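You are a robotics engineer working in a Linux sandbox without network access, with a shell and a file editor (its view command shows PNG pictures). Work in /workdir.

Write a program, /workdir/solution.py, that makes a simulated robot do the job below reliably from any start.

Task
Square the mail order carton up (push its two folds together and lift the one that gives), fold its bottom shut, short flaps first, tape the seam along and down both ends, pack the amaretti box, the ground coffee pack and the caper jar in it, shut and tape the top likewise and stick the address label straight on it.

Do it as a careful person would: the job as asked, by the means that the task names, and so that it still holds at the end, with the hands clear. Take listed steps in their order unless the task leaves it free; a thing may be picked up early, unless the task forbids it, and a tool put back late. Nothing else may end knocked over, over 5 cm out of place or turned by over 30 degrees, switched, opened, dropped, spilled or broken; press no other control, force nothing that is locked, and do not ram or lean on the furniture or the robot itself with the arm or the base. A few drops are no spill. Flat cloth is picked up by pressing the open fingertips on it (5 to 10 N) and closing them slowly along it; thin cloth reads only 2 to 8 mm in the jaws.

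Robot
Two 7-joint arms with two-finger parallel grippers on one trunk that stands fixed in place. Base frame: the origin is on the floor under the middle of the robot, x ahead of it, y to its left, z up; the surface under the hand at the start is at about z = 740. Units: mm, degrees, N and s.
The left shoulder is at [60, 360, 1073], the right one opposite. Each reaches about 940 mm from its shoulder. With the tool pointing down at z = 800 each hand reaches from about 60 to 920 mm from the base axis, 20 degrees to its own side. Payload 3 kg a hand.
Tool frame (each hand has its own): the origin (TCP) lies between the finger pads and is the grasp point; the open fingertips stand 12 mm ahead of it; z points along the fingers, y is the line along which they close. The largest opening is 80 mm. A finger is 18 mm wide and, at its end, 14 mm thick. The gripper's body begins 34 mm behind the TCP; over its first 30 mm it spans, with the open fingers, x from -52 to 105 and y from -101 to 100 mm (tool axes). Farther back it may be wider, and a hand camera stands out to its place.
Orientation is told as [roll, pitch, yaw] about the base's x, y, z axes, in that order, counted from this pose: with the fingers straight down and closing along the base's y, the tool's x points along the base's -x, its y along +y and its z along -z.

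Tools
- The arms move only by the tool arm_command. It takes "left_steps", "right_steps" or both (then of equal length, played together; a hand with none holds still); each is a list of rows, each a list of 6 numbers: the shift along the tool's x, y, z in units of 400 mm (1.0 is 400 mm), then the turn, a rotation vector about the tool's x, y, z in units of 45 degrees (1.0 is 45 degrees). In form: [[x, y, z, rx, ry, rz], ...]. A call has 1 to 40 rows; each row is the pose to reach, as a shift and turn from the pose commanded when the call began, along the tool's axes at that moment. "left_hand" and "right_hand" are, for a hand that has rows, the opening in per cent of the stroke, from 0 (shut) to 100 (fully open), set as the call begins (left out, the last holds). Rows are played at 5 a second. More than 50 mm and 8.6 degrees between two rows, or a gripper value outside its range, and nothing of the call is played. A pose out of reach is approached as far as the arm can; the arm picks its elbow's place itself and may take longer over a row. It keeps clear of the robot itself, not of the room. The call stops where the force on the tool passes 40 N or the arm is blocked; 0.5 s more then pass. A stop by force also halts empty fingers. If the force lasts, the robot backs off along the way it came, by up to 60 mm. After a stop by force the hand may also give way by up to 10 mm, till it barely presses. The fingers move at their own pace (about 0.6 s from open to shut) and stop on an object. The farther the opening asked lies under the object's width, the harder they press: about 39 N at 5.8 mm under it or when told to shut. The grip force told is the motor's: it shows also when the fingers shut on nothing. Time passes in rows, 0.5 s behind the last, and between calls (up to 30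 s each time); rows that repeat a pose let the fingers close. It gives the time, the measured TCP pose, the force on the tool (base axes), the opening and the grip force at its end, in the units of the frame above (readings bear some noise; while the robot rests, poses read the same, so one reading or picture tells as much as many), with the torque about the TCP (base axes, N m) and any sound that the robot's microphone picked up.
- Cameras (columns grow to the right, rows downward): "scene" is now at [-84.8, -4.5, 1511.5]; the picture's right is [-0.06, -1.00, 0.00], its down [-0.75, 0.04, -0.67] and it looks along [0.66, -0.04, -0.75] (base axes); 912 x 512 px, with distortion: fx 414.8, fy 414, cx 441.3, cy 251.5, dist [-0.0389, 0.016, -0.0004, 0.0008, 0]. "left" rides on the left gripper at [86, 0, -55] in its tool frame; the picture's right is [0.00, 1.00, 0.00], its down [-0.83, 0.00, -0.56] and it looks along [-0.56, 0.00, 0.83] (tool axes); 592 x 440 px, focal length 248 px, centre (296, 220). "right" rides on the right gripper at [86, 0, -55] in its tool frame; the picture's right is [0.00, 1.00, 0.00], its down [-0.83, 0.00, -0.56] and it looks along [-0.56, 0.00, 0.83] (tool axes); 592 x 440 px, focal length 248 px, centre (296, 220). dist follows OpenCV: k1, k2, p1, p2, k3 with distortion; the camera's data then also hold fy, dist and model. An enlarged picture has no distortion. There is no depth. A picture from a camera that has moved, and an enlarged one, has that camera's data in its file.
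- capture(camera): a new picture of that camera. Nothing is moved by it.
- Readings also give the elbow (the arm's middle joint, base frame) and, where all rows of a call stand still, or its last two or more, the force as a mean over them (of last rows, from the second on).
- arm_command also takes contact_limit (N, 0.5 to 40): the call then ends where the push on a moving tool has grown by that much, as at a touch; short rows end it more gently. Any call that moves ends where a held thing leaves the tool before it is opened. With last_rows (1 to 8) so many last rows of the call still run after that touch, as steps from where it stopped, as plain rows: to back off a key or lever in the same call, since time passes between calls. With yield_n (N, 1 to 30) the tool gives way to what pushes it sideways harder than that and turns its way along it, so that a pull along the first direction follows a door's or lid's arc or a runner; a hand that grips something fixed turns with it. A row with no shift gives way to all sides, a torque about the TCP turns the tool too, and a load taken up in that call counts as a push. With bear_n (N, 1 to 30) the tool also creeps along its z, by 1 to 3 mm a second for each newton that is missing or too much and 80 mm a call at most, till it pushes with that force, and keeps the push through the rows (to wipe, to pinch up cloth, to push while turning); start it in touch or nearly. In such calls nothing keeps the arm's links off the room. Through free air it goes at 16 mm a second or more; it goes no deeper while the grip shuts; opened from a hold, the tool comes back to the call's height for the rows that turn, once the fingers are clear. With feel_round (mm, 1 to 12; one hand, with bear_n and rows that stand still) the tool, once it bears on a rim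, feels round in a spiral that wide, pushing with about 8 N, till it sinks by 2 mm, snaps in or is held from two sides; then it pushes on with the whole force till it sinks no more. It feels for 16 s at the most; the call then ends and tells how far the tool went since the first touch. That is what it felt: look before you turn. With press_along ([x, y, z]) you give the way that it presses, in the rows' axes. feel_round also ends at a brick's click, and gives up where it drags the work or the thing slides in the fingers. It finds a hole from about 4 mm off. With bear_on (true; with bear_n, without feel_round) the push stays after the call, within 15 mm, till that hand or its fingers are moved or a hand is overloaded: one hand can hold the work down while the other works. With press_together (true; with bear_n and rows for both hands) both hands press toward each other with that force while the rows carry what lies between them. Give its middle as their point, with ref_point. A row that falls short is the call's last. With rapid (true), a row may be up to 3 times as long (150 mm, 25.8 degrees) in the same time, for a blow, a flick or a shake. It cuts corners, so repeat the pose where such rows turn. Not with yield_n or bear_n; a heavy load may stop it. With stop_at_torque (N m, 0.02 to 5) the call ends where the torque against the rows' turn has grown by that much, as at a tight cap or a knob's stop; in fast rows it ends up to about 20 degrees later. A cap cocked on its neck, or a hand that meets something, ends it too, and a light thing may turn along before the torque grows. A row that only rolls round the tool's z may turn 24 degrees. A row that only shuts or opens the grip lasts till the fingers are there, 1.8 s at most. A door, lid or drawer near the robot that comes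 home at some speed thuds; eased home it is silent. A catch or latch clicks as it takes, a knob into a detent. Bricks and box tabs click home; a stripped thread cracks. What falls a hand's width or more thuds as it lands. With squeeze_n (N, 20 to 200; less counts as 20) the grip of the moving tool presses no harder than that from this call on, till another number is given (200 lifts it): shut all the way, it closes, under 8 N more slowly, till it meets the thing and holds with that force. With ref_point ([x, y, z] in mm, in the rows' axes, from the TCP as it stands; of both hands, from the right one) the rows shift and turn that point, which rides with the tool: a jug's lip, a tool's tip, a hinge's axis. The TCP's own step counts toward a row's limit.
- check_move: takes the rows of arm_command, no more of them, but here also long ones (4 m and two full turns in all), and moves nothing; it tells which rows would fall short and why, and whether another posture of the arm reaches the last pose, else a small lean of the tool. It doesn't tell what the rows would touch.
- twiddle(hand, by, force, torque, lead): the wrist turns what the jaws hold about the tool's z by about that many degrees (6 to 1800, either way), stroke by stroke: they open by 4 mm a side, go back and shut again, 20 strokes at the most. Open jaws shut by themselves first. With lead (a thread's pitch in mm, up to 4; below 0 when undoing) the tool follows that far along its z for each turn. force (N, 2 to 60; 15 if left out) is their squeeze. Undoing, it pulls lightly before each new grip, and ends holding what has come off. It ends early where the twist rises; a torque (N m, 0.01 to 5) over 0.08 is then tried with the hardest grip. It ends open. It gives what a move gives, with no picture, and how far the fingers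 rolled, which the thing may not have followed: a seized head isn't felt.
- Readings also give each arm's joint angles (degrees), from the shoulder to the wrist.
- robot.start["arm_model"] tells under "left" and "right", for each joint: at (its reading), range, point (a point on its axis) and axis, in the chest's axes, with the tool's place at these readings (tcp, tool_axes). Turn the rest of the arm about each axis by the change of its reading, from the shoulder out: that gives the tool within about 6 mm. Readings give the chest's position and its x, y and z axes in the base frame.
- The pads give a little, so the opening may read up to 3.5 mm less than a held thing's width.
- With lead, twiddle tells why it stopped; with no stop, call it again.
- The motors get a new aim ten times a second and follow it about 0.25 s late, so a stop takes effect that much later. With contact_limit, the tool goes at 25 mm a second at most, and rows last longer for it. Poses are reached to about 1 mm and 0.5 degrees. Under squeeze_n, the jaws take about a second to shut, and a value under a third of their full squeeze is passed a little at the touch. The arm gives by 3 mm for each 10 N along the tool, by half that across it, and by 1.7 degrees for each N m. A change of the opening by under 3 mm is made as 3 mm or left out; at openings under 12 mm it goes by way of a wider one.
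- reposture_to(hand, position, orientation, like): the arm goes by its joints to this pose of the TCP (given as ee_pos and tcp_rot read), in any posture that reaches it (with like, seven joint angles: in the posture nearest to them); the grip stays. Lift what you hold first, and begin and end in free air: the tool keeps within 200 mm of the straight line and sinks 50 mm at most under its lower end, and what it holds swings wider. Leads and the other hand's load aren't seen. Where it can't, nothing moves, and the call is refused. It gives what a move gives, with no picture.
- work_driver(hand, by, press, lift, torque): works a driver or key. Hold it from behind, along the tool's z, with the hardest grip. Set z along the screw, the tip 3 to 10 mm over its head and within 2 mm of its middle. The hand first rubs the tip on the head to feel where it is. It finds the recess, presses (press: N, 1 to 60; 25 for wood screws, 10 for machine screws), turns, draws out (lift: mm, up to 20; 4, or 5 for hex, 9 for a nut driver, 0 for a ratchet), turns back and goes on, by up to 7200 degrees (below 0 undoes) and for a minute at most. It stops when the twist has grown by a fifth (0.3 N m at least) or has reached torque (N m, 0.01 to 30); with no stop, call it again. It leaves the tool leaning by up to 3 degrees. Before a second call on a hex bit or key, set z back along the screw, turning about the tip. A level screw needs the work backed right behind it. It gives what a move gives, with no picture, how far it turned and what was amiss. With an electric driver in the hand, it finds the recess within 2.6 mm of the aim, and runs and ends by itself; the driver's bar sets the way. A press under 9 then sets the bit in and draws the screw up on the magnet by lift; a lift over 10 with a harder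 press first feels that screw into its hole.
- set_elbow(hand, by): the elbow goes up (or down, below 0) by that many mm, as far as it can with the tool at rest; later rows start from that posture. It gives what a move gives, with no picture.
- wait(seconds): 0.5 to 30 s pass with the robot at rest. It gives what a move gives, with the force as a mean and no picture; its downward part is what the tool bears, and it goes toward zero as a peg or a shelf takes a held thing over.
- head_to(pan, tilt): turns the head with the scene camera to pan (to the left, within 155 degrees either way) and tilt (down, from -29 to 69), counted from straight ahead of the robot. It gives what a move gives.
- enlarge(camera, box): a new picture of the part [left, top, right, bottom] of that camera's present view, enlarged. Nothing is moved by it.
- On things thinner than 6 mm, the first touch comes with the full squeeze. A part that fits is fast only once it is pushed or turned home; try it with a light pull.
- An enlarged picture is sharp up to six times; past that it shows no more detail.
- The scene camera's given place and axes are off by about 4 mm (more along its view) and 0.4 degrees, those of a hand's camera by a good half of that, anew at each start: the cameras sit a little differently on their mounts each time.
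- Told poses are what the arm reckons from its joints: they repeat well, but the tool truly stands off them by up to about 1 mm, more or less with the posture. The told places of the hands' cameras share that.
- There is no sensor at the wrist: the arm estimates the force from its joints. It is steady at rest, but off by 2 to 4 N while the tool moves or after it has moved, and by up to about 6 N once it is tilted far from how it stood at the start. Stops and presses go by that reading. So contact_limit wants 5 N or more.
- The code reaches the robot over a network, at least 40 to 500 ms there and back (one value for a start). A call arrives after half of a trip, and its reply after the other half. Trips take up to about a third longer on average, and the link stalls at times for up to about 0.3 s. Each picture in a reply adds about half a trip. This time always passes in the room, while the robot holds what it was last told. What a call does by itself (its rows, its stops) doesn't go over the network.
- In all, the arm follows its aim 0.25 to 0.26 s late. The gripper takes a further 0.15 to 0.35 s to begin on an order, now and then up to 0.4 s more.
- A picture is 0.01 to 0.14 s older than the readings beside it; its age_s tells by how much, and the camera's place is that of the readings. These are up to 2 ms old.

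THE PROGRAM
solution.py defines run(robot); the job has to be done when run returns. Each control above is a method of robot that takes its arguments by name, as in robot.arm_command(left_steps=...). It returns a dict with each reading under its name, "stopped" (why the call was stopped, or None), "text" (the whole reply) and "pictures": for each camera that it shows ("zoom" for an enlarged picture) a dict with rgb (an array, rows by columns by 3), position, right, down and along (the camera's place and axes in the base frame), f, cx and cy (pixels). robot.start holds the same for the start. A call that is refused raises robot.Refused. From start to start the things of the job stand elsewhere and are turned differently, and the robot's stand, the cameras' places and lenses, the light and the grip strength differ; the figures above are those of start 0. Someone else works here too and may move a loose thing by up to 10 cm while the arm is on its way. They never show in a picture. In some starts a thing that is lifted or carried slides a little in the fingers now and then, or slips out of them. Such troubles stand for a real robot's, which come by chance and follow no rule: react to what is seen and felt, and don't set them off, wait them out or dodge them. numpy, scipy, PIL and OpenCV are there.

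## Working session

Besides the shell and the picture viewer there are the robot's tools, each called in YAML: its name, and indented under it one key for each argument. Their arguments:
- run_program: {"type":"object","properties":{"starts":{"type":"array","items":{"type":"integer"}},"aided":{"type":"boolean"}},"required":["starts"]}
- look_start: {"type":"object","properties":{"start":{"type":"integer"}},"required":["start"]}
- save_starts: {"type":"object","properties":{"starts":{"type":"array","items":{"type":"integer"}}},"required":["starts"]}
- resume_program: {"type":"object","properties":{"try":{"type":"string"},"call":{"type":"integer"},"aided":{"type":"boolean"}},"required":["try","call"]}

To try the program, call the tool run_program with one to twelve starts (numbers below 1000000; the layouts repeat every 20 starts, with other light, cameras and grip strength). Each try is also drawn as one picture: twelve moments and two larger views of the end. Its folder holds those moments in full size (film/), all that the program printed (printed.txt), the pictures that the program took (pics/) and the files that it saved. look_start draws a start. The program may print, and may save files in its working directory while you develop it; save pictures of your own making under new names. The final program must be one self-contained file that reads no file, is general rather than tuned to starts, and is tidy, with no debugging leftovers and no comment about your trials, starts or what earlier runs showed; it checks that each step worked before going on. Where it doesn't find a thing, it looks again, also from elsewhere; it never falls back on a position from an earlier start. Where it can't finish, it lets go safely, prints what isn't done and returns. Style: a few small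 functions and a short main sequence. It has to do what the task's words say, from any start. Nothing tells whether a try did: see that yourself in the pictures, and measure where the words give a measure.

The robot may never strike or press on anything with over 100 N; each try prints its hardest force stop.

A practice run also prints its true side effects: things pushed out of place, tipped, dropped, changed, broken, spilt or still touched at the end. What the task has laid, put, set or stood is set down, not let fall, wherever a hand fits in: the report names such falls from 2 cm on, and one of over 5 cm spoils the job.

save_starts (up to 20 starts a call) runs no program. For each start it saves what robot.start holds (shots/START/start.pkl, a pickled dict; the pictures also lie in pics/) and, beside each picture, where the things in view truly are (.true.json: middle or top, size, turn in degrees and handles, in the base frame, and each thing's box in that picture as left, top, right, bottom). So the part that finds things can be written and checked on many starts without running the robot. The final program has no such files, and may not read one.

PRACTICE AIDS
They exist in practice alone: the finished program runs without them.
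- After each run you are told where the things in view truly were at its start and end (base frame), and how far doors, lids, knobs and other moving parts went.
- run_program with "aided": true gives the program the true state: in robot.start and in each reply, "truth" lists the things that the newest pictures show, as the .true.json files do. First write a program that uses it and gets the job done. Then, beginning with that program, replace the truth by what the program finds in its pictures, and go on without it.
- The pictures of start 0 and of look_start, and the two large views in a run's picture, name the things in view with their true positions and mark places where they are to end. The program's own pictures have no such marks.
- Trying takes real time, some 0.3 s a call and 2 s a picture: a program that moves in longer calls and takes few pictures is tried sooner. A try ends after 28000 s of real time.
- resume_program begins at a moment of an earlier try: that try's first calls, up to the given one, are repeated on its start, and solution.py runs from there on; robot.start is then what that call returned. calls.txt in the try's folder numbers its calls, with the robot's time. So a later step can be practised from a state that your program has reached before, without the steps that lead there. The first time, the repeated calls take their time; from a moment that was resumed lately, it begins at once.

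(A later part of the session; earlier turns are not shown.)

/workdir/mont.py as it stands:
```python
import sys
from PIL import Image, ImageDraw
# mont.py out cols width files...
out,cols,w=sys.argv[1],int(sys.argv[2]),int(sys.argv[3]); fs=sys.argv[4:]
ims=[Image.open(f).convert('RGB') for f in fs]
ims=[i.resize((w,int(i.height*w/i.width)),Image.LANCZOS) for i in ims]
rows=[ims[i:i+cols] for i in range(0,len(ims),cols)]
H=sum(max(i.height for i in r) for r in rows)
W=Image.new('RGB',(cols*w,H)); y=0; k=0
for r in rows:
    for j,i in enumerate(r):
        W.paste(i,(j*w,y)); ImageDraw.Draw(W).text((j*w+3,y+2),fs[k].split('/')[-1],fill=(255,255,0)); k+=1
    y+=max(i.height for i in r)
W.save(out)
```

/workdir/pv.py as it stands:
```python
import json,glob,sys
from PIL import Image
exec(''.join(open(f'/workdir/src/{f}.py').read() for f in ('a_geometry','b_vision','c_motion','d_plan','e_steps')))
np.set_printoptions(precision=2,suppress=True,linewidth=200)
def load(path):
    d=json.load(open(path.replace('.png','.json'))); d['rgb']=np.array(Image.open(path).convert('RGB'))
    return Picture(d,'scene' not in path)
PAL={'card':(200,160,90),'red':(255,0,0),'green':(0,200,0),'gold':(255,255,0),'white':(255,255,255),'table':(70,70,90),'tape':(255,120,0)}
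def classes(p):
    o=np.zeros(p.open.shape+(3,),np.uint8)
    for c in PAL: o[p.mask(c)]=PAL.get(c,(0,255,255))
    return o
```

```bash
cd /workdir; sed -n 1,330p src/e_steps.py
```

```text
# ---------------------------------------------------------------- the goods

def sight_good(robot, bench, name, hand):
    def finder(picture):
        return find_good(picture, name, within(bench.goods[name], 260))
    bench.goods[name] = search(finder, name, robot, hand, Place(*bench.goods[name].xy, -20 * SIDE[hand]), CARRY + 20)


def pick_good(robot, bench, name, hand):
    """Takes one of the goods by its top. Gives the grasp and the TCP's height in it."""
    _, width, height = GOODS[name][1]
    grasp, _ = choose_grasp(bench, name, hand)
    robot.move(hand, within_reach(hand, grasp, CARRY).pose(0, 0, CARRY), grasp.pose(0, 0, height + 80), grip=width + 16)
    seen = find_good(robot.picture(hand), name, within(bench.goods[name], 20))
    require(seen is not None, f"the {name} has been moved")
    bench.goods[name] = seen
    grasp, _ = choose_grasp(bench, name, hand)
    over_feeder = gap(bench.feeder_points(), grasp, (-20, 20), (-101, 101)) < 8
    up = max(height + TIP - 16, 46 * over_feeder)
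    robot.move(hand, grasp.pose(0, 0, height + 45))
    require(not robot.move(hand, grasp.pose(0, 0, up), step=5, contact_limit=10), f"something is in the way of the {name}")
    robot.grip(GOODS[name][2], hand, squeeze_n=20)
    require(robot.holds(hand), f"the fingers missed the {name}")
    return grasp, up


def set_down(robot, hand, place, up):
    robot.move(hand, place.pose(0, 0, up + 15), step=30)
    robot.move(hand, place.pose(0, 0, up), step=4, contact_limit=8)
    robot.grip(robot.read(hand, "opening") + 12, hand)
    robot.shift(hand, 70 * Z, step=12)


@contextmanager
def carrying(robot, bench, name, hand, high):
    """Lifts one of the goods that high. After a trouble it is put back, or looked for under the hand if it slipped out."""
    grasp, up = pick_good(robot, bench, name, hand)
    lifted = within_reach(hand, grasp, high).pose(0, 0, high)
    try:
        robot.move(hand, grasp.pose(0, 0, up + 30), step=10)
        robot.move(hand, lifted, step=30)
        yield grasp, up
    except Trouble:
        if robot.holds(hand):
            robot.move(hand, offset(robot.aim[hand], (TABLE + high - robot.aim[hand][0][2]) * Z), lifted, step=20)
            set_down(robot, hand, grasp, up)
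        else:
            bench.goods[name] = Place(*robot.aim[hand][0][:2])
        raise


def park_good(robot, bench, name, zones):
    hand, high = choose_hand(bench.goods[name]), CARRY if bench.upright else 140
    sight_good(robot, bench, name, hand)
    place = choose_parking(bench, name, hand, zones)
    with carrying(robot, bench, name, hand, high) as (grasp, up):
        there = Place(place.x, place.y, SIDE[hand] * place.yaw).moved(-grasp.local(bench.goods[name].world(0 * Z))[0])
        robot.move(hand, within_reach(hand, there, high).pose(0, 0, high), step=30)
        set_down(robot, hand, there, up)
    bench.goods[name] = Place(place.x, place.y, wrap(place.yaw, 180))
    robot.rest(hand)


def make_room(robot, bench):
    """Puts aside those goods that the carton would meet, and slides the flat carton to where it can be opened."""
    def in_the_way(name):
        points = good_points(name, bench.goods[name])
        room = choose_grasp(bench, name, LEFT, boxed=True)[1], spare_reach(LEFT, bench.goods[name])
        return min(*room, *(gap(points, *zone) for zone in zones)) < 6

    bench.spot = choose_spot(bench)
    unmoved = list(GOODS)
    for tolerance in range(1, 12):
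        bench.carton = sight_flat_carton(robot, bench.carton)
        flat = choose_flat_place(bench, tolerance)
        zones = opening_zones(bench.carton, flat) + [(bench.carton, (-188, 188), (-134, 134))]
        zones += [(place, (-190, 190), (-125, 125)) for place in between(flat, Place(*bench.spot.xy, 90), 4)]
        if waiting := list(filter(in_the_way, unmoved)):
            name = max(waiting, key=lambda name: choose_grasp(bench, name, LEFT)[1])
            robot.rest(RIGHT)
            attempt(park_good, robot, bench, name, zones)
            unmoved.remove(name)
        elif flat == bench.carton:
            return
        else:
            slide_flat_carton(robot, bench.carton, flat.moved(yaw=0.15 * (flat.yaw - bench.carton.yaw)))
            bench.carton = flat
    raise Trouble("the flat carton won't slide")


# ---------------------------------------------------------------- setting the carton up

def slide_flat_carton(robot, start, end):
    """Presses on the carton and moves it in small loops, in which it follows the fingers' turn."""
    robot.move(RIGHT, start.pose(-20, 0, 150), start.pose(-20, 0, 40), grip=78)
    robot.move(RIGHT, start.pose(-20, 0, 10), step=3, contact_limit=6)
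    up = robot.aim[RIGHT][0][2] - TABLE
    loops = [place.pose(-20 + 8 * sin(45 * k), 8 - 8 * cos(45 * k), up) for k, place in enumerate(between(start, end, 33))]
    robot.move(RIGHT, *loops[:1] * 5, *loops, step=20, bear_n=10)
    robot.shift(RIGHT, 80 * Z, step=20)


def sight_lying_carton(robot, bench):
    """Tells how far the carton's walls are up."""
    return sight_shape(robot, bench, lying_shape, [20], 360)[0]


def push_folds_together(robot, bench):
    """Pushes the two folds together and lifts the right one, till the walls stand."""
    catch = 6.3  # the height at which the right fingertips' edge gets between the two layers

    def at_fold(hand, out, angle, up=0):
        if hand == LEFT:
            lean = np.interp(angle, (35, 50), (10, 24))
            return from_side(frame, hand, 0, out, 0.7 + 9 * sin(lean) + up, lean)
        return from_side(frame, hand, 0, out - 152 * (cos(2) - cos(angle)), catch + 152 * (sin(angle) - sin(2)) + up, 10)

    for _ in range(6):
        bench.carton = sight_flat_carton(robot, bench.carton)
        frame = bench.carton.moved(yaw=-90)
        robot.both(at_fold, (204, 2, 300), (204, 2, 75), grip=60)
        robot.both(at_fold, (204, 2, 18), step=12)
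        robot.both(at_fold, (204, 2), (190, 2), (190, 9), (184, 9), step=2.5)
        robot.both(at_fold, (184, 12), (186, 16), (190, 25), (192, 35), step=6)
        push = (robot.force(LEFT) - robot.read(RIGHT, "ft_force")) @ frame.axes[:, 1] / 2
        if 3 < push < 17:
            break
        robot.both(at_fold, (190, 20), (190, 4), (204, 4), step=6)
        robot.both(at_fold, (215, 4, 300))
        robot.rest(LEFT)
        catch += 0.9 if push > 9 else -0.9
    else:
        raise Trouble("the carton's fold does not give")
    robot.both(at_fold, *[(192, angle) for angle in range(38, 83, 4)], step=11)
    robot.shift(RIGHT, frame.axes @ (0, -12, 12), step=4)
    robot.shift(RIGHT, frame.axes @ (0, -80, 30), step=8)
    robot.shift(LEFT, frame.axes @ (0, 20, 100), step=20)
    robot.rest(LEFT)


def open_carton(robot, bench):
    if sight_lying_carton(robot, bench) < 18:
        push_folds_together(robot, bench)
    require(sight_lying_carton(robot, bench) > 18, "the carton fell flat again")


def stand_carton_up(robot, bench):
    """Lifts the carton by its upper bottom flap and stands it at the spot, bottom up."""
    shear = sight_lying_carton(robot, bench)
    lying, standing = bench.carton, Place(*bench.spot.xy, 90)
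    up = 2 * WIDTH * sin(shear) + 6
    robot.rest(RIGHT)

    def pinch(place, across, up, lean):
        return place.pose(-5, across, up, yaw=180, roll=-lean)

    robot.move(LEFT, pinch(lying, 140, 260, 25), pinch(lying, 171, up + 54, 55), grip=48)
    robot.move(LEFT, pinch(lying, 159, up + 9, 55), pinch(lying, 117, up, 55), step=12)
    require(robot.grip(0, LEFT, squeeze_n=200) > 1, "the fingers missed the flap")
    back = -WIDTH * sin(shear)
    over = within_reach(LEFT, lying, 268)
    robot.move(LEFT, pinch(lying, 111, up + 74, 45), pinch(over, 0, 268, 0), pinch(standing, back, 268, 0), step=12)
    robot.move(LEFT, pinch(standing, back, 249, 0), step=4)
    robot.grip(30, LEFT)
    robot.shift(LEFT, 60 * Z, step=15)
    robot.rest(LEFT)
    bench.carton = standing
    sight_carton(robot, bench, 28)


def square_carton(robot, bench):
    """Shears the carton past square by its short flaps and back, so that it stays square."""
    start, _, _ = sight_carton(robot, bench, 28)
    first = bench.carton
    inset = 15 * cos(start)  # towards the blunt corners, where a finger has room
    aside = np.clip(19 - 41 * sin(start) / cos(start), 3, 9)  # sets the inner fingers midway between the flaps

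    def pinch(hand, shear, up, aside=0):
        place = Place(first.x, first.y, first.yaw - (shear - start) / 7)
        flap = place.moved(SIDE[hand] * (LENGTH - 1), 0, shear + 180)
        return flap.pose(SIDE[hand] * inset, SIDE[hand] * aside, up)

    robot.both(pinch, (start, 320, aside), grip=24)
    robot.both(pinch, (start, 285, aside), step=20)
    require(not robot.both(pinch, (start, 243, aside), step=5, contact_limit=8), "a finger met the edge of a flap")
    robot.both(pinch, (start, 243), grip=0)
    require(robot.grip(0, LEFT, RIGHT, squeeze_n=200) > 1, "the fingers missed a short flap")
    robot.both(pinch, *[(shear, 255) for shear in (*np.linspace(start, 140, 20), *np.linspace(135, 90, 9))], step=10)
    robot.both(pinch, (90, 245), step=4)
    robot.grip(30, LEFT, RIGHT)
    robot.both(pinch, (90, 320), step=20)
    robot.rest(LEFT)
    bench.carton = first.moved(yaw=(start - 90) / 7)
    require(sight_carton(robot, bench)[0] > 76, "the carton did not stay square")


def turn_carton_to_spot(robot, bench):
    """Takes the carton by its near long flap and sets it on the spot, its seam pointing at the robot."""
    shear, _, _ = sight_carton(robot, bench)
    robot.rest(RIGHT)
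    spring_back = WIDTH * (cos(80) - cos(shear))  # of its walls, once it hangs
    there = bench.spot.moved(spring_back, yaw=2 - 2 * left_hands_end(bench))  # folding the short flaps turns it back

    def pinch(place, up):
        return place.pose(WIDTH * cos(shear), WIDTH * sin(shear), up, yaw=180)

    robot.move(LEFT, pinch(bench.carton, 320), grip=30)
    robot.move(LEFT, pinch(bench.carton, 245), step=10)
    require(robot.grip(0, LEFT) > 1, "the fingers missed the long flap")
    robot.move(LEFT, pinch(bench.carton, 263), pinch(there, 263), step=8)
    robot.move(LEFT, pinch(there, 247), step=4)
    robot.grip(30, LEFT)
    robot.shift(LEFT, 60 * Z, step=15)
    robot.rest(LEFT)
    bench.carton = bench.spot
    sight_carton(robot, bench, 80)
    require(distance(bench.carton.xy, bench.spot.xy) < 15 and abs(bench.carton.yaw - there.yaw) < 6, "the carton is off its spot")


# ---------------------------------------------------------------- flaps

def left_hands_end(bench):
    """1 if the left hand reaches the carton's far end, else -1."""
    return 1 if spare_reach(LEFT, bench.spot, 189) > -50 else -1


def stroke_short_flaps(robot, bench, deep):
    """Each hand's inner finger strokes one short flap in; deep: far enough for it to stay below level."""
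    def stroke(hand, end, up, out=3):
        return from_side(bench.carton, hand, left_hands_end(bench) * SIDE[hand] * (end + 54), out, bench.rim - 4 + up, 18)

    robot.both(stroke, (130, 130, 120), (130, 105), grip=80)
    robot.both(stroke, (130, 42), step=20)
    inside = [(68, -3), (72, -28), (80, -37), (92, -37)] if deep else [(64, -12)]
    robot.both(stroke, (90, 46), (70, 31), (62, 10), *inside, step=6)
    robot.both(stroke, *[(70, -33), (66, -18)] * deep, (64, 30), step=8)
    robot.both(stroke, (90, 110), (90, 130, 150), step=25)


def on_long_flap(box, hand, rim, fold):
    """The pose that holds that side's long flap folded in so far, pushing from outside."""
    radius, clear = np.clip(56 - fold / 4, 45, 56), 2 + 9 * abs(cos(40 + fold))
    out, up = WIDTH - radius * sin(fold) + clear * cos(fold), radius * cos(fold) + clear * sin(fold)
    return from_side(box, hand, 0, out, rim + up, 40)


def release_long_flaps(robot, bench):
    box, rim = bench.carton, bench.rim
    robot.both(lambda hand, fold: on_long_flap(box, hand, rim, fold), *[(fold,) for fold in range(80, 19, -10)], step=12)
    robot.both(lambda hand: from_side(box, hand, 0, 130, rim + 120, 40), (), step=20)
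    robot.rest(LEFT)
    require(sight_carton(robot, bench, short=90, long=40)[2] > 25, "the long flaps sprang back")


def fold_short_bottom_flaps(robot, bench):
    sight_carton(robot, bench, 80)
    stroke_short_flaps(robot, bench, deep=True)
    robot.rest(LEFT)
    shear, short, _ = sight_carton(robot, bench, short=95)
    require(short > 75 and abs(shear - 90) < 7, "the short flaps did not stay down")


def fold_long_bottom_flaps(robot, bench):
    sight_carton(robot, bench, short=95)
    box, rim = bench.carton, bench.rim
    robot.both(lambda hand: from_side(box, hand, 0, 140, rim + 130, 40), (), grip=80)
    robot.both(lambda hand: from_side(box, hand, 0, 100, rim + 58, 40), (), step=25)
    robot.both(lambda hand, fold: on_long_flap(box, hand, rim, fold), *[(fold,) for fold in range(0, 93, 4)], step=6)
    release_long_flaps(robot, bench)


def splay_top(robot, bench):
    """Creases the long top flaps outward, so that a hand can reach into the carton."""
    sight_carton(robot, bench)
    box = bench.carton

    def inside(hand, out, up):
        return from_side(box, hand, 0, out, WALL + up, 25)

    def arc(angle):
        clear = 2 + 9 * abs(cos(angle - 25))
        return WIDTH + 58 * sin(angle) - clear * cos(angle), 58 * cos(angle) + clear * sin(angle)

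    robot.both(inside, (170, 150), grip=40)
    robot.both(inside, (130, 130), (52, 100), step=25)
    robot.both(inside, (52, 58), *map(arc, range(0, 106, 5)), step=7)
    robot.both(inside, *map(arc, range(100, 39, -10)), (120, 130), step=15)
    robot.rest(LEFT)
    require(sight_carton(robot, bench, long=-52)[2] < -35, "the long flaps sprang back")


def fold_top(robot, bench):
    """The left hand's body keeps the short flaps down till the first long flap covers them."""
    sight_carton(robot, bench, long=-52)
    box = bench.carton
    stroke_short_flaps(robot, bench, deep=False)

    def push(hand, *folds):
        robot.move(hand, *[on_long_flap(box, hand, WALL, fold) for fold in folds], step=6)

    def get_under(hand):
        robot.move(hand, from_side(box, hand, 0, 190, 220, 40), from_side(box, hand, 0, 175, 130, 40), step=20, grip=80)

    robot.move(LEFT, box.pose(0, 35, 220, yaw=-90), grip=0)
    robot.move(LEFT, box.pose(0, 35, 130, yaw=-90), step=15)
    robot.move(LEFT, box.pose(0, 35, 74, yaw=-90), step=4)
    get_under(RIGHT)
    push(RIGHT, *range(-70, 41, 5))
    robot.move(LEFT, box.pose(0, 45, 100, yaw=-90), box.pose(0, 55, 220, yaw=-90), step=10)
    push(RIGHT, *range(45, 96, 5))
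    get_under(LEFT)
    push(LEFT, *range(-70, 96, 5))
    release_long_flaps(robot, bench)


# ---------------------------------------------------------------- tape

GUN_GRIP = (-40, -16, 29)  # where the handle is held, in the lying gun's coordinates
ROLLER = np.array([181, 34, 0])  # from the roller's axis to there: along the handle, and towards the roll


def propped(pose):
    """The pose pitched so that the handle's end lies against the hand, and the gun can't swing in the fingers."""
    return pose[0], pose[1] @ turn(Y, -18)


def take_gun(robot, bench):
    near = bench.dropped_gun or bench.gun
```

```bash
cd /workdir; sed -n 330,640p src/e_steps.py; cat src/f_main.py; cat dev.py; cat mk.sh
```

```text
    near = bench.dropped_gun or bench.gun
    place = search(lambda picture: find_gun(picture, within(near, 350)), "tape gun", robot, RIGHT, near.moved(-40), 280)
    if not bench.dropped_gun:
        bench.gun = place
    grasp = propped(place.pose(*GUN_GRIP))
    robot.move(RIGHT, offset(grasp, 180 * Z), offset(grasp, 60 * Z), grip=52)
    require(not robot.move(RIGHT, grasp, step=5, contact_limit=12), "something is in the way of the tape gun")
    require(abs(robot.grip(0, RIGHT, squeeze_n=200) - 22) < 4, "the fingers missed the tape gun's handle")
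    handle = place.world(patch((-130, -90), (-20, -12)) + 37 * Z)
    require(robot.picture(RIGHT).shows("red", handle).mean() > 0.5, "the tape gun has been moved")


def return_gun(robot, bench):
    grasp = propped(bench.gun.pose(*GUN_GRIP))
    robot.move(RIGHT, offset(grasp, 250 * Z), offset(grasp, 30 * Z))
    robot.move(RIGHT, grasp, step=4, contact_limit=10)
    robot.grip(52, RIGHT)
    bench.dropped_gun = None
    robot.shift(RIGHT, 60 * Z, step=15)
    robot.rest(RIGHT)


@contextmanager
def using_gun(robot, bench):
    """Lifts the tape gun and lays it back, also after a trouble. If it slips out, it is looked for under the hand."""
    take_gun(robot, bench)
    try:
        robot.shift(RIGHT, 60 * Z, step=10)
        robot.shift(RIGHT, 200 * Z, step=25)
        yield
        return_gun(robot, bench)
    except Trouble:
        if robot.holds(RIGHT):
            robot.shift(RIGHT, (0, -150, 120), step=20)
            return_gun(robot, bench)
        else:
            bench.dropped_gun = Place(*robot.aim[RIGHT][0][:2])
        raise


def hold_long_flaps(robot, bench):
    """The left hand straddles the seam and wipes both long flaps down; the right one looks from the side."""
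    box, rim = bench.carton, bench.rim
    robot.move(LEFT, box.pose(-70, 0, rim + 130), box.pose(-70, 0, rim + 85), grip=80)
    robot.move(LEFT, box.pose(-70, 0, rim + 56), step=6)
    for fold in range(50, 91, 10):
        out, up = WIDTH - 60 * sin(fold) + 2 * cos(fold), 60 * cos(fold) + 2 * sin(fold) + TIP - 3 * (fold == 90)
        robot.move(LEFT, box.pose(-70, 0, rim + up), step=4, grip=2 * out)
    robot.move(RIGHT, box.pose(30, -170, rim + 190, yaw=90))
    picture = robot.picture(RIGHT)
    seen, _, match = picture.fit(picture.carton_mask(bench.upright), lambda: carton_shape(90, 90, 90, bench.upright), box)
    require(match > 0.75 and distance(seen.xy, box.xy) < 10, "the long flaps did not go down")


class Roller:
    """Leads the gun's roller round the carton: its places are (along, up from the top, the handle's tilt, across)."""

    def __init__(self, robot, box, rim):
        self.robot, self.box, self.top = robot, box, rim + 2
        self.felt = np.zeros(3)  # the carton's offset from where it was seen, in its own axes

    def pose(self, along, up, tilt, across=0):
        return self.box.pose(*self.felt + (along, across, self.top + up), yaw=-90, roll=90, pitch=-tilt)

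    def roll(self, *places, step=4):
        self.robot.move(RIGHT, *[propped(offset(self.pose(*place), tool=ROLLER)) for place in places], step=step)

    def push(self, place, outward):
        """Goes there and tells the carton's push, from the wrist's force and torque together."""
        self.roll(place)
        way = self.box.axes @ outward
        lever = np.cross(self.pose(*place)[0] - self.robot.aim[RIGHT][0], way) / 1000
        force, torque = self.robot.read(RIGHT, "ft_force"), self.robot.read(RIGHT, "ft_torque")
        return (force @ way + 50 * torque @ lever) / (1 + 50 * lever @ lever)

    def press(self, outward, clear, *places):
        """Creeps up to a face from so far off. Then it goes deeper from place to place, till the tape is well pressed on."""
        self.felt += clear * outward
        pushes = []
        while len(pushes) < 4 or pushes[-1] < np.mean(pushes[:3]) + 2:
            require(len(pushes) < 20, "the roller does not meet the carton")
            self.felt -= 1.5 * outward
            pushes.append(self.push(places[0], outward))
        for place in places:
            self.felt -= np.clip(0.7 * (np.mean(pushes[:3]) + 5.5 - pushes[-1]), 0, 1.5) * outward
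            pushes.append(self.push(place, outward))


def run_tape(robot, box, rim):
    """Rolls tape up the far end, along the seam and down the near end, and cuts it."""
    roller = Roller(robot, box, rim)
    roller.roll((100, 90, 30, -250), (150, 10, 10, -150), (150, -20, 0, -60), (145, -48, 0), step=30)
    roller.press(X, 17, *[(116, up, 0) for up in (-48, -48, -48, -40, -31, -22, -13)])
    roller.roll((116, 0, 0), (117, 7, 3), (114, 14, 6), (103, 20, 10))
    roller.press(Z, 12, *[(along, 10, 10) for along in (103, 103, 103, 103, 97, 91, 85)])
    roller.roll((70, 9, 10), step=5)
    robot.shift(LEFT, 30 * Z, step=5)
    robot.shift(LEFT, box.axes @ (0, 170, 60), step=25, grip=80)
    roller.roll((-80, 9, 12), step=5)
    robot.move(LEFT, from_side(box, LEFT, 30, 82, rim + 53, 40))
    robot.move(LEFT, from_side(box, LEFT, 30, 52, rim + 18, 40), step=10)
    robot.move(LEFT, from_side(box, LEFT, 30, 52, rim + 1, 40), step=2)
    roller.roll((-116, 10, 11), (-124, 14, 11), (-136, 11, 11), (-136, -4, 15), (-136, -10, 50))
    roller.press(-X, 19, *[(-122, up, 50) for up in (-9, -9, -9, -17, -25, -33, -41, -49)])
    roller.roll((-122, -50, 42), (-124, -50, 36), (-128, -50, 27))
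    robot.shift(RIGHT, box.axes @ (-20, 0, 0), step=4)
    robot.shift(RIGHT, (-10, -70, 20), step=10)
    robot.shift(LEFT, (0, 20, 30), step=8)
    robot.shift(RIGHT, (0, -150, 60))
    robot.rest(LEFT)


def is_taped(robot, bench):
    """Looks at the strip from above and from beyond each end, where it has to be more orange than the wall."""
    sight_carton(robot, bench, short=90, long=90)
    box, rim = bench.carton, bench.rim
    seam, ends = box.world(block(range(-100, 101, 5), (-8, 8), [rim + 4])), []
    covered = robot.picture(RIGHT).shows("tape", seam)
    for end, yaw in ((-1, 0), (1, 180)):
        robot.move(RIGHT, box.pose(end * 110, 0, rim + 150, yaw))
        picture = robot.picture(RIGHT)
        covered |= picture.shows("tape", seam)
        strip, wall = (picture.tones_at(box.world(block([end * 115], (-out, out), rim - np.arange(12, 32, 2)))) for out in (8, 45))
        ends.append((strip - wall) @ (1, -1, 0) > 0.2)
    return min(part.mean() for part in (covered, *ends)) > 0.8


def tape_seam(robot, bench):
    sight_carton(robot, bench, short=90, long=40)
    robot.rest(RIGHT)
    hold_long_flaps(robot, bench)
    with using_gun(robot, bench):
        run_tape(robot, bench.carton, bench.rim)
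    require(is_taped(robot, bench), "the tape does not cover the seam and both ends")


# ---------------------------------------------------------------- turning over and packing

def quarter_turn(robot, box, grasp, heights, axes):
    """Squeezes the carton between the hands at grasp (along, up, from its middle) and tips it away from the robot."""
    def squeeze(hand, angle, clear, lift):
        tipped = box.axes @ turn(Y, angle)
        middle = box.world((0, 0, heights[0] * cos(angle) + heights[1] * sin(angle) + lift))
        return middle + tipped @ (grasp[0], SIDE[hand] * (91.8 + clear), grasp[1]), tipped @ axes[hand]

    robot.both(squeeze, (0, 40, 30), grip=40)
    robot.both(squeeze, (0, 8, 0), step=20)
    robot.both(squeeze, (0, -4, 0), (0, -4, 12), step=3)
    robot.both(squeeze, *[(angle, -4, 12) for angle in range(5, 91, 5)], step=20)
    require((robot.read(LEFT, "ft_force") - robot.read(RIGHT, "ft_force"))[1] > 10, "the carton slipped from between the hands")
    robot.both(squeeze, (90, -4, 1), (90, 10, 1), step=3)
    robot.both(squeeze, (90, 40, 30), step=25)


def turn_over(robot, bench):
    sight_carton(robot, bench, short=90, long=90)
    box, origin = bench.carton, Place(0, 0)
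    robot.both(lambda hand: from_side(box, hand, -68, 170, 290, 40), ())
    quarter_turn(robot, box, (-68, 75), (94.7, 114), {hand: from_side(origin, hand, 0, 0, 0, 82)[1] for hand in SIDE})
    axes = {hand: turn(Y, -90) @ from_side(origin, hand, 0, 0, 0, 78)[1] @ turn(Z, 180) for hand in SIDE}
    quarter_turn(robot, box, (-15.5, 68), (114, 94.7), axes)
    robot.both(lambda hand: (box.world((30, SIDE[hand] * 170, 230)), robot.aim[hand][1]), ())
    robot.both(lambda hand: box.pose(0, SIDE[hand] * 230, 300), ())
    robot.rest(LEFT)
    bench.upright = True


PACKING = {  # where each goes (along, across, the hand's yaw), the TCP's height there, and where it is lowered
    "amaretti box": ((-57, 15, -180), 77, -40),
    "ground coffee pack": ((60, 15, 0), 77, 52),
    "caper jar": ((3, -41, -90), 69, 3),
}


def is_packed(robot, bench, name):
    """Looks into the carton for one of the goods that was last held over it."""
    box, (colour, size, _) = bench.carton, GOODS[name]
    along, across, _ = box.local(bench.goods[name].world(0 * Z))
    if abs(along) > LENGTH or abs(across) > WIDTH:
        return False
    robot.move(LEFT, box.pose(along, across, CARRY, PACKING[name][0][2]))
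    floor = box.world(block(range(-100, 101, 4), range(-64, 65, 4), [size[2] + 7]))
    return robot.picture(LEFT).shows(colour, floor).sum() * 4 ** 2 > 0.2 * size[0] * size[1]


def lower_into_carton(robot, bench, name):
    box, ((along, across, yaw), low, entry) = bench.carton, PACKING[name]
    with carrying(robot, bench, name, LEFT, CARRY):
        robot.move(LEFT, *[box.pose(entry, across + out, up, yaw) for out, up in ((150, CARRY), (0, CARRY), (0, 185))])
        robot.move(LEFT, box.pose(entry, across, 110, yaw), box.pose(along, across, 95, yaw),
                   box.pose(along, across, low, yaw), step=5, contact_limit=15)
        require(robot.aim[LEFT][0][2] < TABLE + low + 14, f"the {name} does not go into the carton")
    robot.grip(robot.read(LEFT, "opening") + 9, LEFT, bear_n=12)
    bench.goods[name] = box.moved(along, across)
    robot.shift(LEFT, 60 * Z, step=12)


def pack_good(robot, bench, name):
    if is_packed(robot, bench, name):
        return
    sight_good(robot, bench, name, choose_hand(bench.goods[name]))
    if min(choose_grasp(bench, name, LEFT)[1], spare_reach(LEFT, bench.goods[name])) < -5:
        park_good(robot, bench, name, [(bench.carton, (-130, 130), (-160, 160))])
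    robot.rest(LEFT)
    sight_carton(robot, bench, long=-52)
    robot.rest(RIGHT)
    lower_into_carton(robot, bench, name)
    require(is_packed(robot, bench, name), f"the {name} is not in the carton")


def pack_goods(robot, bench):
    robot.rest(RIGHT)
    for name in list(bench.goods):
        attempt(pack_good, robot, bench, name)
        del bench.goods[name]
    robot.rest(LEFT)


# ---------------------------------------------------------------- the label

def clear_the_feeder(robot, bench):
    """Pushes the carton to the right as far as the hand needs to get at the label."""
    sight_carton(robot, bench, short=90, long=90)
    box = bench.carton
    for shift in range(0, 200, 10):
        points = box.moved(0, -shift).world(patch((-114, 114), (-78, 78)))
        if min(gap(points, bench.label, (-235, -57), (-50, 50)), gap(points, bench.label, (-150, -57), (-115, 0))) > 10:
            break
    if shift:
        robot.rest(RIGHT)
        robot.move(LEFT, from_side(box, LEFT, 0, 110, 200, 25), grip=80)
        robot.move(LEFT, from_side(box, LEFT, 0, 100, 90, 25), step=20)
        robot.move(LEFT, from_side(box, LEFT, 0, 87 - shift, 90, 25), from_side(box, LEFT, 0, 105 - shift, 95, 25), step=8)
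        robot.rest(LEFT)
        bench.carton = box.moved(0, -shift)
        sight_carton(robot, bench, short=90, long=90)


def peel_label(robot, bench):
    def finder(picture):
        return find_label(picture, within(bench.label, 200))
    bench.label = search(finder, "label", robot, RIGHT, bench.label.moved(-40), 270)

    def pinch(along, up):
        return bench.label.pose(along, 0, up, yaw=90, pitch=-55)

    robot.move(RIGHT, bench.carton.pose(-60, -60, 320, yaw=90), pinch(-125, 260), pinch(-115, 150), grip=30)
    robot.move(RIGHT, pinch(-85, 95), step=15)
    robot.move(RIGHT, pinch(-55, 77), step=4)
    robot.move(RIGHT, pinch(-52, 85), step=3, grip=16)
    robot.move(RIGHT, pinch(-47, 93), step=3)
    robot.grip(0, RIGHT, squeeze_n=20)
    robot.move(RIGHT, pinch(-65, 100), pinch(-85, 125), pinch(-85, 160), step=5)
    robot.move(RIGHT, pinch(-85, 250), step=15)


def lay_label(robot, box):
    """Lays the label lengthwise on the right half of the top, from its far end, and presses it on."""
    top = WALL + 2

    def held(along, up):
        return box.pose(along, -36, top + up, yaw=90, pitch=-30)

    def press(along, across, lean):
        place = box.moved(along, across, -10)
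        robot.move(LEFT, from_side(place, LEFT, 0, 23, top + 28, lean), from_side(place, LEFT, 0, 0, top + 16, lean), step=20)
        robot.move(LEFT, from_side(place, LEFT, 0, 0, top - 3 + 9 * sin(lean), lean), step=3)

    robot.move(RIGHT, held(10, 140), step=25)
    robot.move(RIGHT, held(10, 103), held(2, 92), held(-12, 77), held(-26, 58), held(-35, 42), held(-40, 30), step=4)
    robot.move(LEFT, from_side(box, LEFT, 55, 180, 260, 45), from_side(box, LEFT, 55, 70, 190, 45), grip=0)
    press(46, -14, 45)
    robot.grip(16, RIGHT)
    robot.move(RIGHT, held(-56, 30), step=3)
    with suppress(OutOfReach):
        robot.move(RIGHT, held(-85, 55), step=8)
        robot.move(RIGHT, box.pose(-85, -90, 270, yaw=90), step=25)
    robot.rest(RIGHT)
    for along in (40, 2, -36):
        robot.shift(LEFT, 15 * Z, step=8)
        press(along, -36, 25)
    robot.shift(LEFT, 25 * Z, step=8)
    robot.rest(LEFT)


def label_on_carton(robot, box):
    robot.move(RIGHT, box.pose(0, -36, 330))
    return find_label(robot.picture(RIGHT), within(box, 90), WALL + 4)


def stick_label(robot, bench):
    if label_on_carton(robot, bench.carton) is None:
        clear_the_feeder(robot, bench)
        peel_label(robot, bench)
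        lay_label(robot, bench.carton)
    label = label_on_carton(robot, bench.carton)
    robot.rest(RIGHT)
    require(label is not None and abs(wrap(label.yaw - bench.carton.yaw, 180)) < 8, "the label is not straight on the carton")


# ---------------------------------------------------------------- the job

STEPS = (make_room, open_carton, stand_carton_up, square_carton, turn_carton_to_spot, fold_short_bottom_flaps,
         fold_long_bottom_flaps, tape_seam, turn_over, splay_top, pack_goods, fold_top, tape_seam, stick_label)


def attempt(step, robot, *arguments):
    """Does a step; after a trouble, the hands let go and it begins again with a new look."""
    for tries_left in (2, 1, 0):
        try:
            return step(robot, *arguments)
        except Trouble as trouble:
            print(f"{step.__name__}: {trouble}")
            robot.let_go()
            require(tries_left, trouble)


def run(controls):
    robot, to_do = Robot(controls), list(STEPS)
    try:
        bench = attempt(survey, robot)
        while to_do:
            attempt(to_do[0], robot, bench)
            to_do.pop(0)
    except Trouble:
        print("Not done:", ", ".join(step.__name__.replace("_", " ") for step in to_do))


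# ================================================================ development overlay
import json as _json, pickle as _pickle, time as _time, traceback as _tb
np.set_printoptions(precision=1, suppress=True, linewidth=200)
_log = open('log.txt', 'w')
def _p(*a): print(*a, file=_log, flush=True)
class _Spy:
    def __init__(s, c):
        s.c = c; s.start = c.start; s.n = 0; s.T = {}; s.pics = {}; s.Refused = c.Refused; s.note(c.start); s.n = CALL0; s.last = c.start
    def note(s, r):
        s.n += 1
        if r.get('pictures'):
            s.now = {t['name'].replace('mail order carton ', ''): t for t in r.get('truth') or []}
            s.T.update(s.now); s.pics[s.n] = s.now
        return r
    def __getattr__(s, name):
        def call(**kw):
            r = s.note(getattr(s.c, name)(**kw))
            if name in ('arm_command', 'wait', 'reposture_to'):
                s.last = r
                hs = [h for h in SIDE if h + '_steps' in kw or h == kw.get('hand')] or list(SIDE)
                fr = [f for f in _tb.extract_stack()[:-1] if f.name not in ('call', 'play', 'move', 'shift', 'both', 'grip', 'force', 'roll', 'carry_good', '__enter__', '__exit__', 'push', '_play', 'press')][-1]
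                _p('[%d] %s:%d t=%.0f' % (s.n, fr.name + '-REPOSTURE' * (name == 'reposture_to'), fr.lineno, r['clock']), ' | '.join('%s p%s r%s F%s T%s o%.1f g%d e%d' % (h[0], np.array(r[h + '_ee_pos']), np.array(r[h + '_tcp_rot']).round().astype(int), np.array(r[h + '_ft_force']), (100 * np.array(r[h + '_ft_torque'])).round().astype(int), r[h + '_opening'], r[h + '_finger_force'], r[h + '_elbow'][2]) for h in hs), np.round(r[hs[0] + '_joint angles']).astype(int) if fr.name == 'rest' else '', r['text'].split('clock:')[0].strip()[:200])
            elif name in ('capture', 'enlarge'):
                _p('[%d] picture %s' % (s.n, kw['camera']), s.carton(s.now), s.gun(s.now))
                d = dict(list(r['pictures'].values())[-1] if name == 'enlarge' else r['pictures'][kw['camera']]); f = 'p%03d_%s' % (s.n, kw['camera'])
                cv2.imwrite(f + '.png', d.pop('rgb')[:, :, 2::-1]); _json.dump(d, open(f + '.json', 'w'), default=lambda v: np.asarray(v).tolist())
            return r
        return call
    def gun(s, T):
        t = T.get('red tape gun')
        return 'gun%s y%d t%d h%s' % (t['centre'], t['yaw'], t['tilt'], t['handles'][0]) if t and t['centre'][2] > 775 else ''
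    def carton(s, T):
        o = ['%s=%d' % (''.join(w[0] for w in n.split()), t['now']) for n, t in sorted(T.items()) if 'now' in t]
        if 'left wall' in T and 'right wall' in T:
            a, b = (np.array(T[k]['centre']) for k in ('left wall', 'right wall')); d = a - b
            o.append('C%s yaw %.1f' % ((a + b) / 2, wrap(np.degrees(np.arctan2(d[1], d[0])), 180, 45)))
        elif 'inside' in T: o.append('I%s %s' % (T['inside']['top'], T['inside']['yaw']))
        return ' '.join(o)
_fit = Picture.fit
_search = search
def search(finder, what, robot, hand, near, up):
    found = _search(finder, what, robot, hand, near, up)
    t = robot.controls.now.get({'label': 'address label', 'tape gun': 'red tape gun', 'flat carton': 'mail order carton'}.get(what, what))
    p = found[0] if isinstance(found, tuple) else found
    e = ''
    if t:
        q = Place(*t['centre'][:2], t['yaw']).moved(75 * (what == 'flat carton')); e = 'err %.1f %.1f %.1f' % (p.x - q.x, p.y - q.y, wrap(p.yaw - q.yaw, 90))
    _p('   saw %s (%.1f %.1f %.1f)' % (what, p.x, p.y, p.yaw), found[1] if isinstance(found, tuple) else '', e, 'match %.2f' % Picture.last_match)
    return found
def _fit2(s, *a, **k):
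    r = _fit(s, *a, **k); Picture.last_match = r[2]; Picture.last = r[0]; return r
Picture.fit = _fit2
def run(controls):
    spy = _Spy(controls); robot = Robot(spy); t0 = _time.time(); names = [s.__name__ for s in STEPS]; name = 'survey'
    try:
        if FROM:
            d = _pickle.load(open('/workdir/runs/%s/after_%s.pkl' % (FROM[0], FROM[1]), 'rb'))
            P = lambda v: Place(*v) if isinstance(v, tuple) else {k: P(x) for k, x in v.items()} if isinstance(v, dict) else v
            robot.camera_error = d.pop('camera_error', robot.camera_error)
            bench = Bench(**{k: P(v) for k, v in d.items()})
        else: bench = attempt(survey, robot); _p('camera error', robot.camera_error[RIGHT], 'front', bench.front, 'spot', choose_spot(bench))
        for step in STEPS[names.index(FROM[1]) + 1 if FROM else 0:]:
            name = step.__name__; _p('==', name)
            DO(step, robot, bench)
            U = lambda v: (v.x, v.y, v.yaw) if isinstance(v, Place) else {k: U(x) for k, x in v.items()} if isinstance(v, dict) else v
            _pickle.dump({'camera_error': robot.camera_error, **{k: U(v) for k, v in vars(bench).items()}}, open('after_%s.pkl' % name, 'wb'))
            _p('-- done', name, 'at call', spy.n)
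            if name == UNTIL: break
        print('reached', name, 'call', spy.n)
    except Exception as e:
        _p(_tb.format_exc()); print('FAILED in', name, 'call', spy.n, repr(e)[:200])
        try: robot.picture('scene')
        except Exception: pass
    _json.dump(spy.pics, open('truth.json', 'w'))
    print('clock', spy.last['clock'], 'real %.0f s' % (_time.time() - t0))
def DO(step, robot, bench): attempt(step, robot, bench) if RETRY else step(robot, bench)
RETRY = True
_let_go = Robot.let_go
def _lg(s):
    _p('!! TROUBLE', _tb.format_exc().strip().split('\n')[-1][:200]); s.picture('scene'); _let_go(s)
Robot.let_go = _lg
_share = Picture.shows
def _sh(s, c, p):
    v = _share(s, c, p); _p('   shows %s %.2f (%d)' % (c, v.mean(), v.sum())); return v
Picture.shows = _sh
_hold = hold_long_flaps
def hold_long_flaps(robot, bench):
    try: _hold(robot, bench)
    finally: _p('   held at (%.1f %.1f %.1f) match %.2f' % (Picture.last.x, Picture.last.y, Picture.last.yaw, Picture.last_match))
_push = Roller.push
def _pu(s, place, outward):
    v = _push(s, place, outward); _p('   push %.1f at' % v, place, s.felt); return v
Roller.push = _pu
def tape_bottom(robot, bench): tape_seam(robot, bench)
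def tape_top(robot, bench): tape_seam(robot, bench)
STEPS = STEPS[:7] + (tape_bottom,) + STEPS[8:12] + (tape_top,) + STEPS[13:]
#!/bin/bash
# mk.sh [until] [from_run after_step]: builds solution.py with the dev overlay
cd /workdir; cat src/[a-f]_*.py > main.py; cat main.py dev.py > solution.py
echo "UNTIL='${1:-}'" >> solution.py
if [ -n "$2" ]; then C=$(grep -- "-- done $3 at" runs/$2/log.txt | awk '{print $NF}'); echo "FROM=('$2','$3'); CALL0=$C" >> solution.py; echo "resume $2 call $C"; else echo "FROM=None; CALL0=0" >> solution.py; fi
[ -f extra.py ] && cat extra.py >> solution.py
python3 -m py_compile solution.py
```

```bash
cd /workdir; ls runs/069_start10 | head -100 | tr '\n' ' '; echo; python3 mont.py v/m.png 3 592 runs/069_start10/p204_right.png runs/069_start10/p205_right.png runs/069_start10/p314_right.png 2>&1 | tail -2; ls runs/069_start10/*.png | tr '\n' ' '
```

```text
after_fold_long_bottom_flaps.pkl after_fold_short_bottom_flaps.pkl after_make_room.pkl after_open_carton.pkl after_square_carton.pkl after_stand_carton_up.pkl after_turn_carton_to_spot.pkl calls.txt film film.png log.txt p003_scene.json p003_scene.png p005_right.json p005_right.png p007_right.json p007_right.png p009_right.json p009_right.png p015_right.json p015_right.png p017_right.json p017_right.png p019_right.json p019_right.png p029_right.json p029_right.png p042_right.json p042_right.png p044_right.json p044_right.png p055_right.json p055_right.png p057_right.json p057_right.png p070_right.json p070_right.png p072_right.json p072_right.png p083_right.json p083_right.png p085_right.json p085_right.png p093_right.json p093_right.png p095_right.json p095_right.png p103_right.json p103_right.png p105_right.json p105_right.png p115_right.json p115_right.png p117_right.json p117_right.png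 p121_right.json p121_right.png p200_right.json p200_right.png p201_right.json p201_right.png p203_right.json p203_right.png p205_right.json p205_right.png p206_scene.json p206_scene.png p214_right.json p214_right.png p224_right.json p224_right.png p226_right.json p226_right.png p230_right.json p230_right.png p309_right.json p309_right.png p310_right.json p310_right.png p312_right.json p312_right.png p314_right.json p314_right.png p315_scene.json p315_scene.png p323_right.json p323_right.png p333_right.json p333_right.png p335_right.json p335_right.png p339_right.json p339_right.png p418_right.json p418_right.png p419_right.json p419_right.png p421_right.json p421_right.png p423_right.json 
    fp = builtins.open(filename, "rb")
FileNotFoundError: [Errno 2] No such file or directory: 'runs/069_start10/p204_right.png'
runs/069_start10/film.png runs/069_start10/p003_scene.png runs/069_start10/p005_right.png runs/069_start10/p007_right.png runs/069_start10/p009_right.png runs/069_start10/p015_right.png runs/069_start10/p017_right.png runs/069_start10/p019_right.png runs/069_start10/p029_right.png runs/069_start10/p042_right.png runs/069_start10/p044_right.png runs/069_start10/p055_right.png runs/069_start10/p057_right.png runs/069_start10/p070_right.png runs/069_start10/p072_right.png runs/069_start10/p083_right.png runs/069_start10/p085_right.png runs/069_start10/p093_right.png runs/069_start10/p095_right.png runs/069_start10/p103_right.png runs/069_start10/p105_right.png runs/069_start10/p115_right.png runs/069_start10/p117_right.png runs/069_start10/p121_right.png runs/069_start10/p200_right.png runs/069_start10/p201_right.png runs/069_start10/p203_right.png runs/069_start10/p205_right.png runs/069_start10/p206_scene.png runs/069_start10/p214_right.png runs/069_start10/p224_right.png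 runs/069_start10/p226_right.png runs/069_start10/p230_right.png runs/069_start10/p309_right.png runs/069_start10/p310_right.png runs/069_start10/p312_right.png runs/069_start10/p314_right.png runs/069_start10/p315_scene.png runs/069_start10/p323_right.png runs/069_start10/p333_right.png runs/069_start10/p335_right.png runs/069_start10/p339_right.png runs/069_start10/p418_right.png runs/069_start10/p419_right.png runs/069_start10/p421_right.png runs/069_start10/p423_right.png runs/069_start10/p424_scene.png runs/069_start10/p431_scene.png 
```

```bash
cd /workdir; python3 mont.py v/m.png 2 592 runs/069_start10/p203_right.png runs/069_start10/p205_right.png runs/069_start10/p314_right.png runs/069_start10/p423_right.png; cat tv3.py
```

```text
exec(open('pv.py').read())
import re,glob
for run in sys.argv[1:]:
    L=open('runs/%s/log.txt'%run).read().split('\n'); box=None; rim=187
    for i,l in enumerate(L):
        if l.startswith('== tape_top'): rim=112
        m=re.match(r'\s+saw carton \((\S+) (\S+) (\S+)\)',l)
        if m: box=Place(*map(float,m.groups()))
        if 'is_taped' in l and 'picture' in L[i+1]:
            n=int(re.match(r'\[(\d+)',L[i+1]).group(1)); p=load('runs/%s/p%03d_right.png'%(run,n))
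            end=np.sign(box.local(p.origin)[0])
            def tone(ac):
                px=p.pixels(box.world(block([end*115],ac,rim-np.arange(12,36,3)))).astype(np.float32)[None]
                return cv2.remap(p.tones,px,None,cv2.INTER_LINEAR)[0].reshape(len(ac),-1,3).mean(0)
            a,b=tone((-12,-4,4,12)),tone((-50,-40,40,50)); d=a-b
            print(run,n,rim,int(end),'wall',b.mean(0).round(2),'d',d.mean(0).round(2),'rb',(d[:,0]-d[:,1]).round(2))
```

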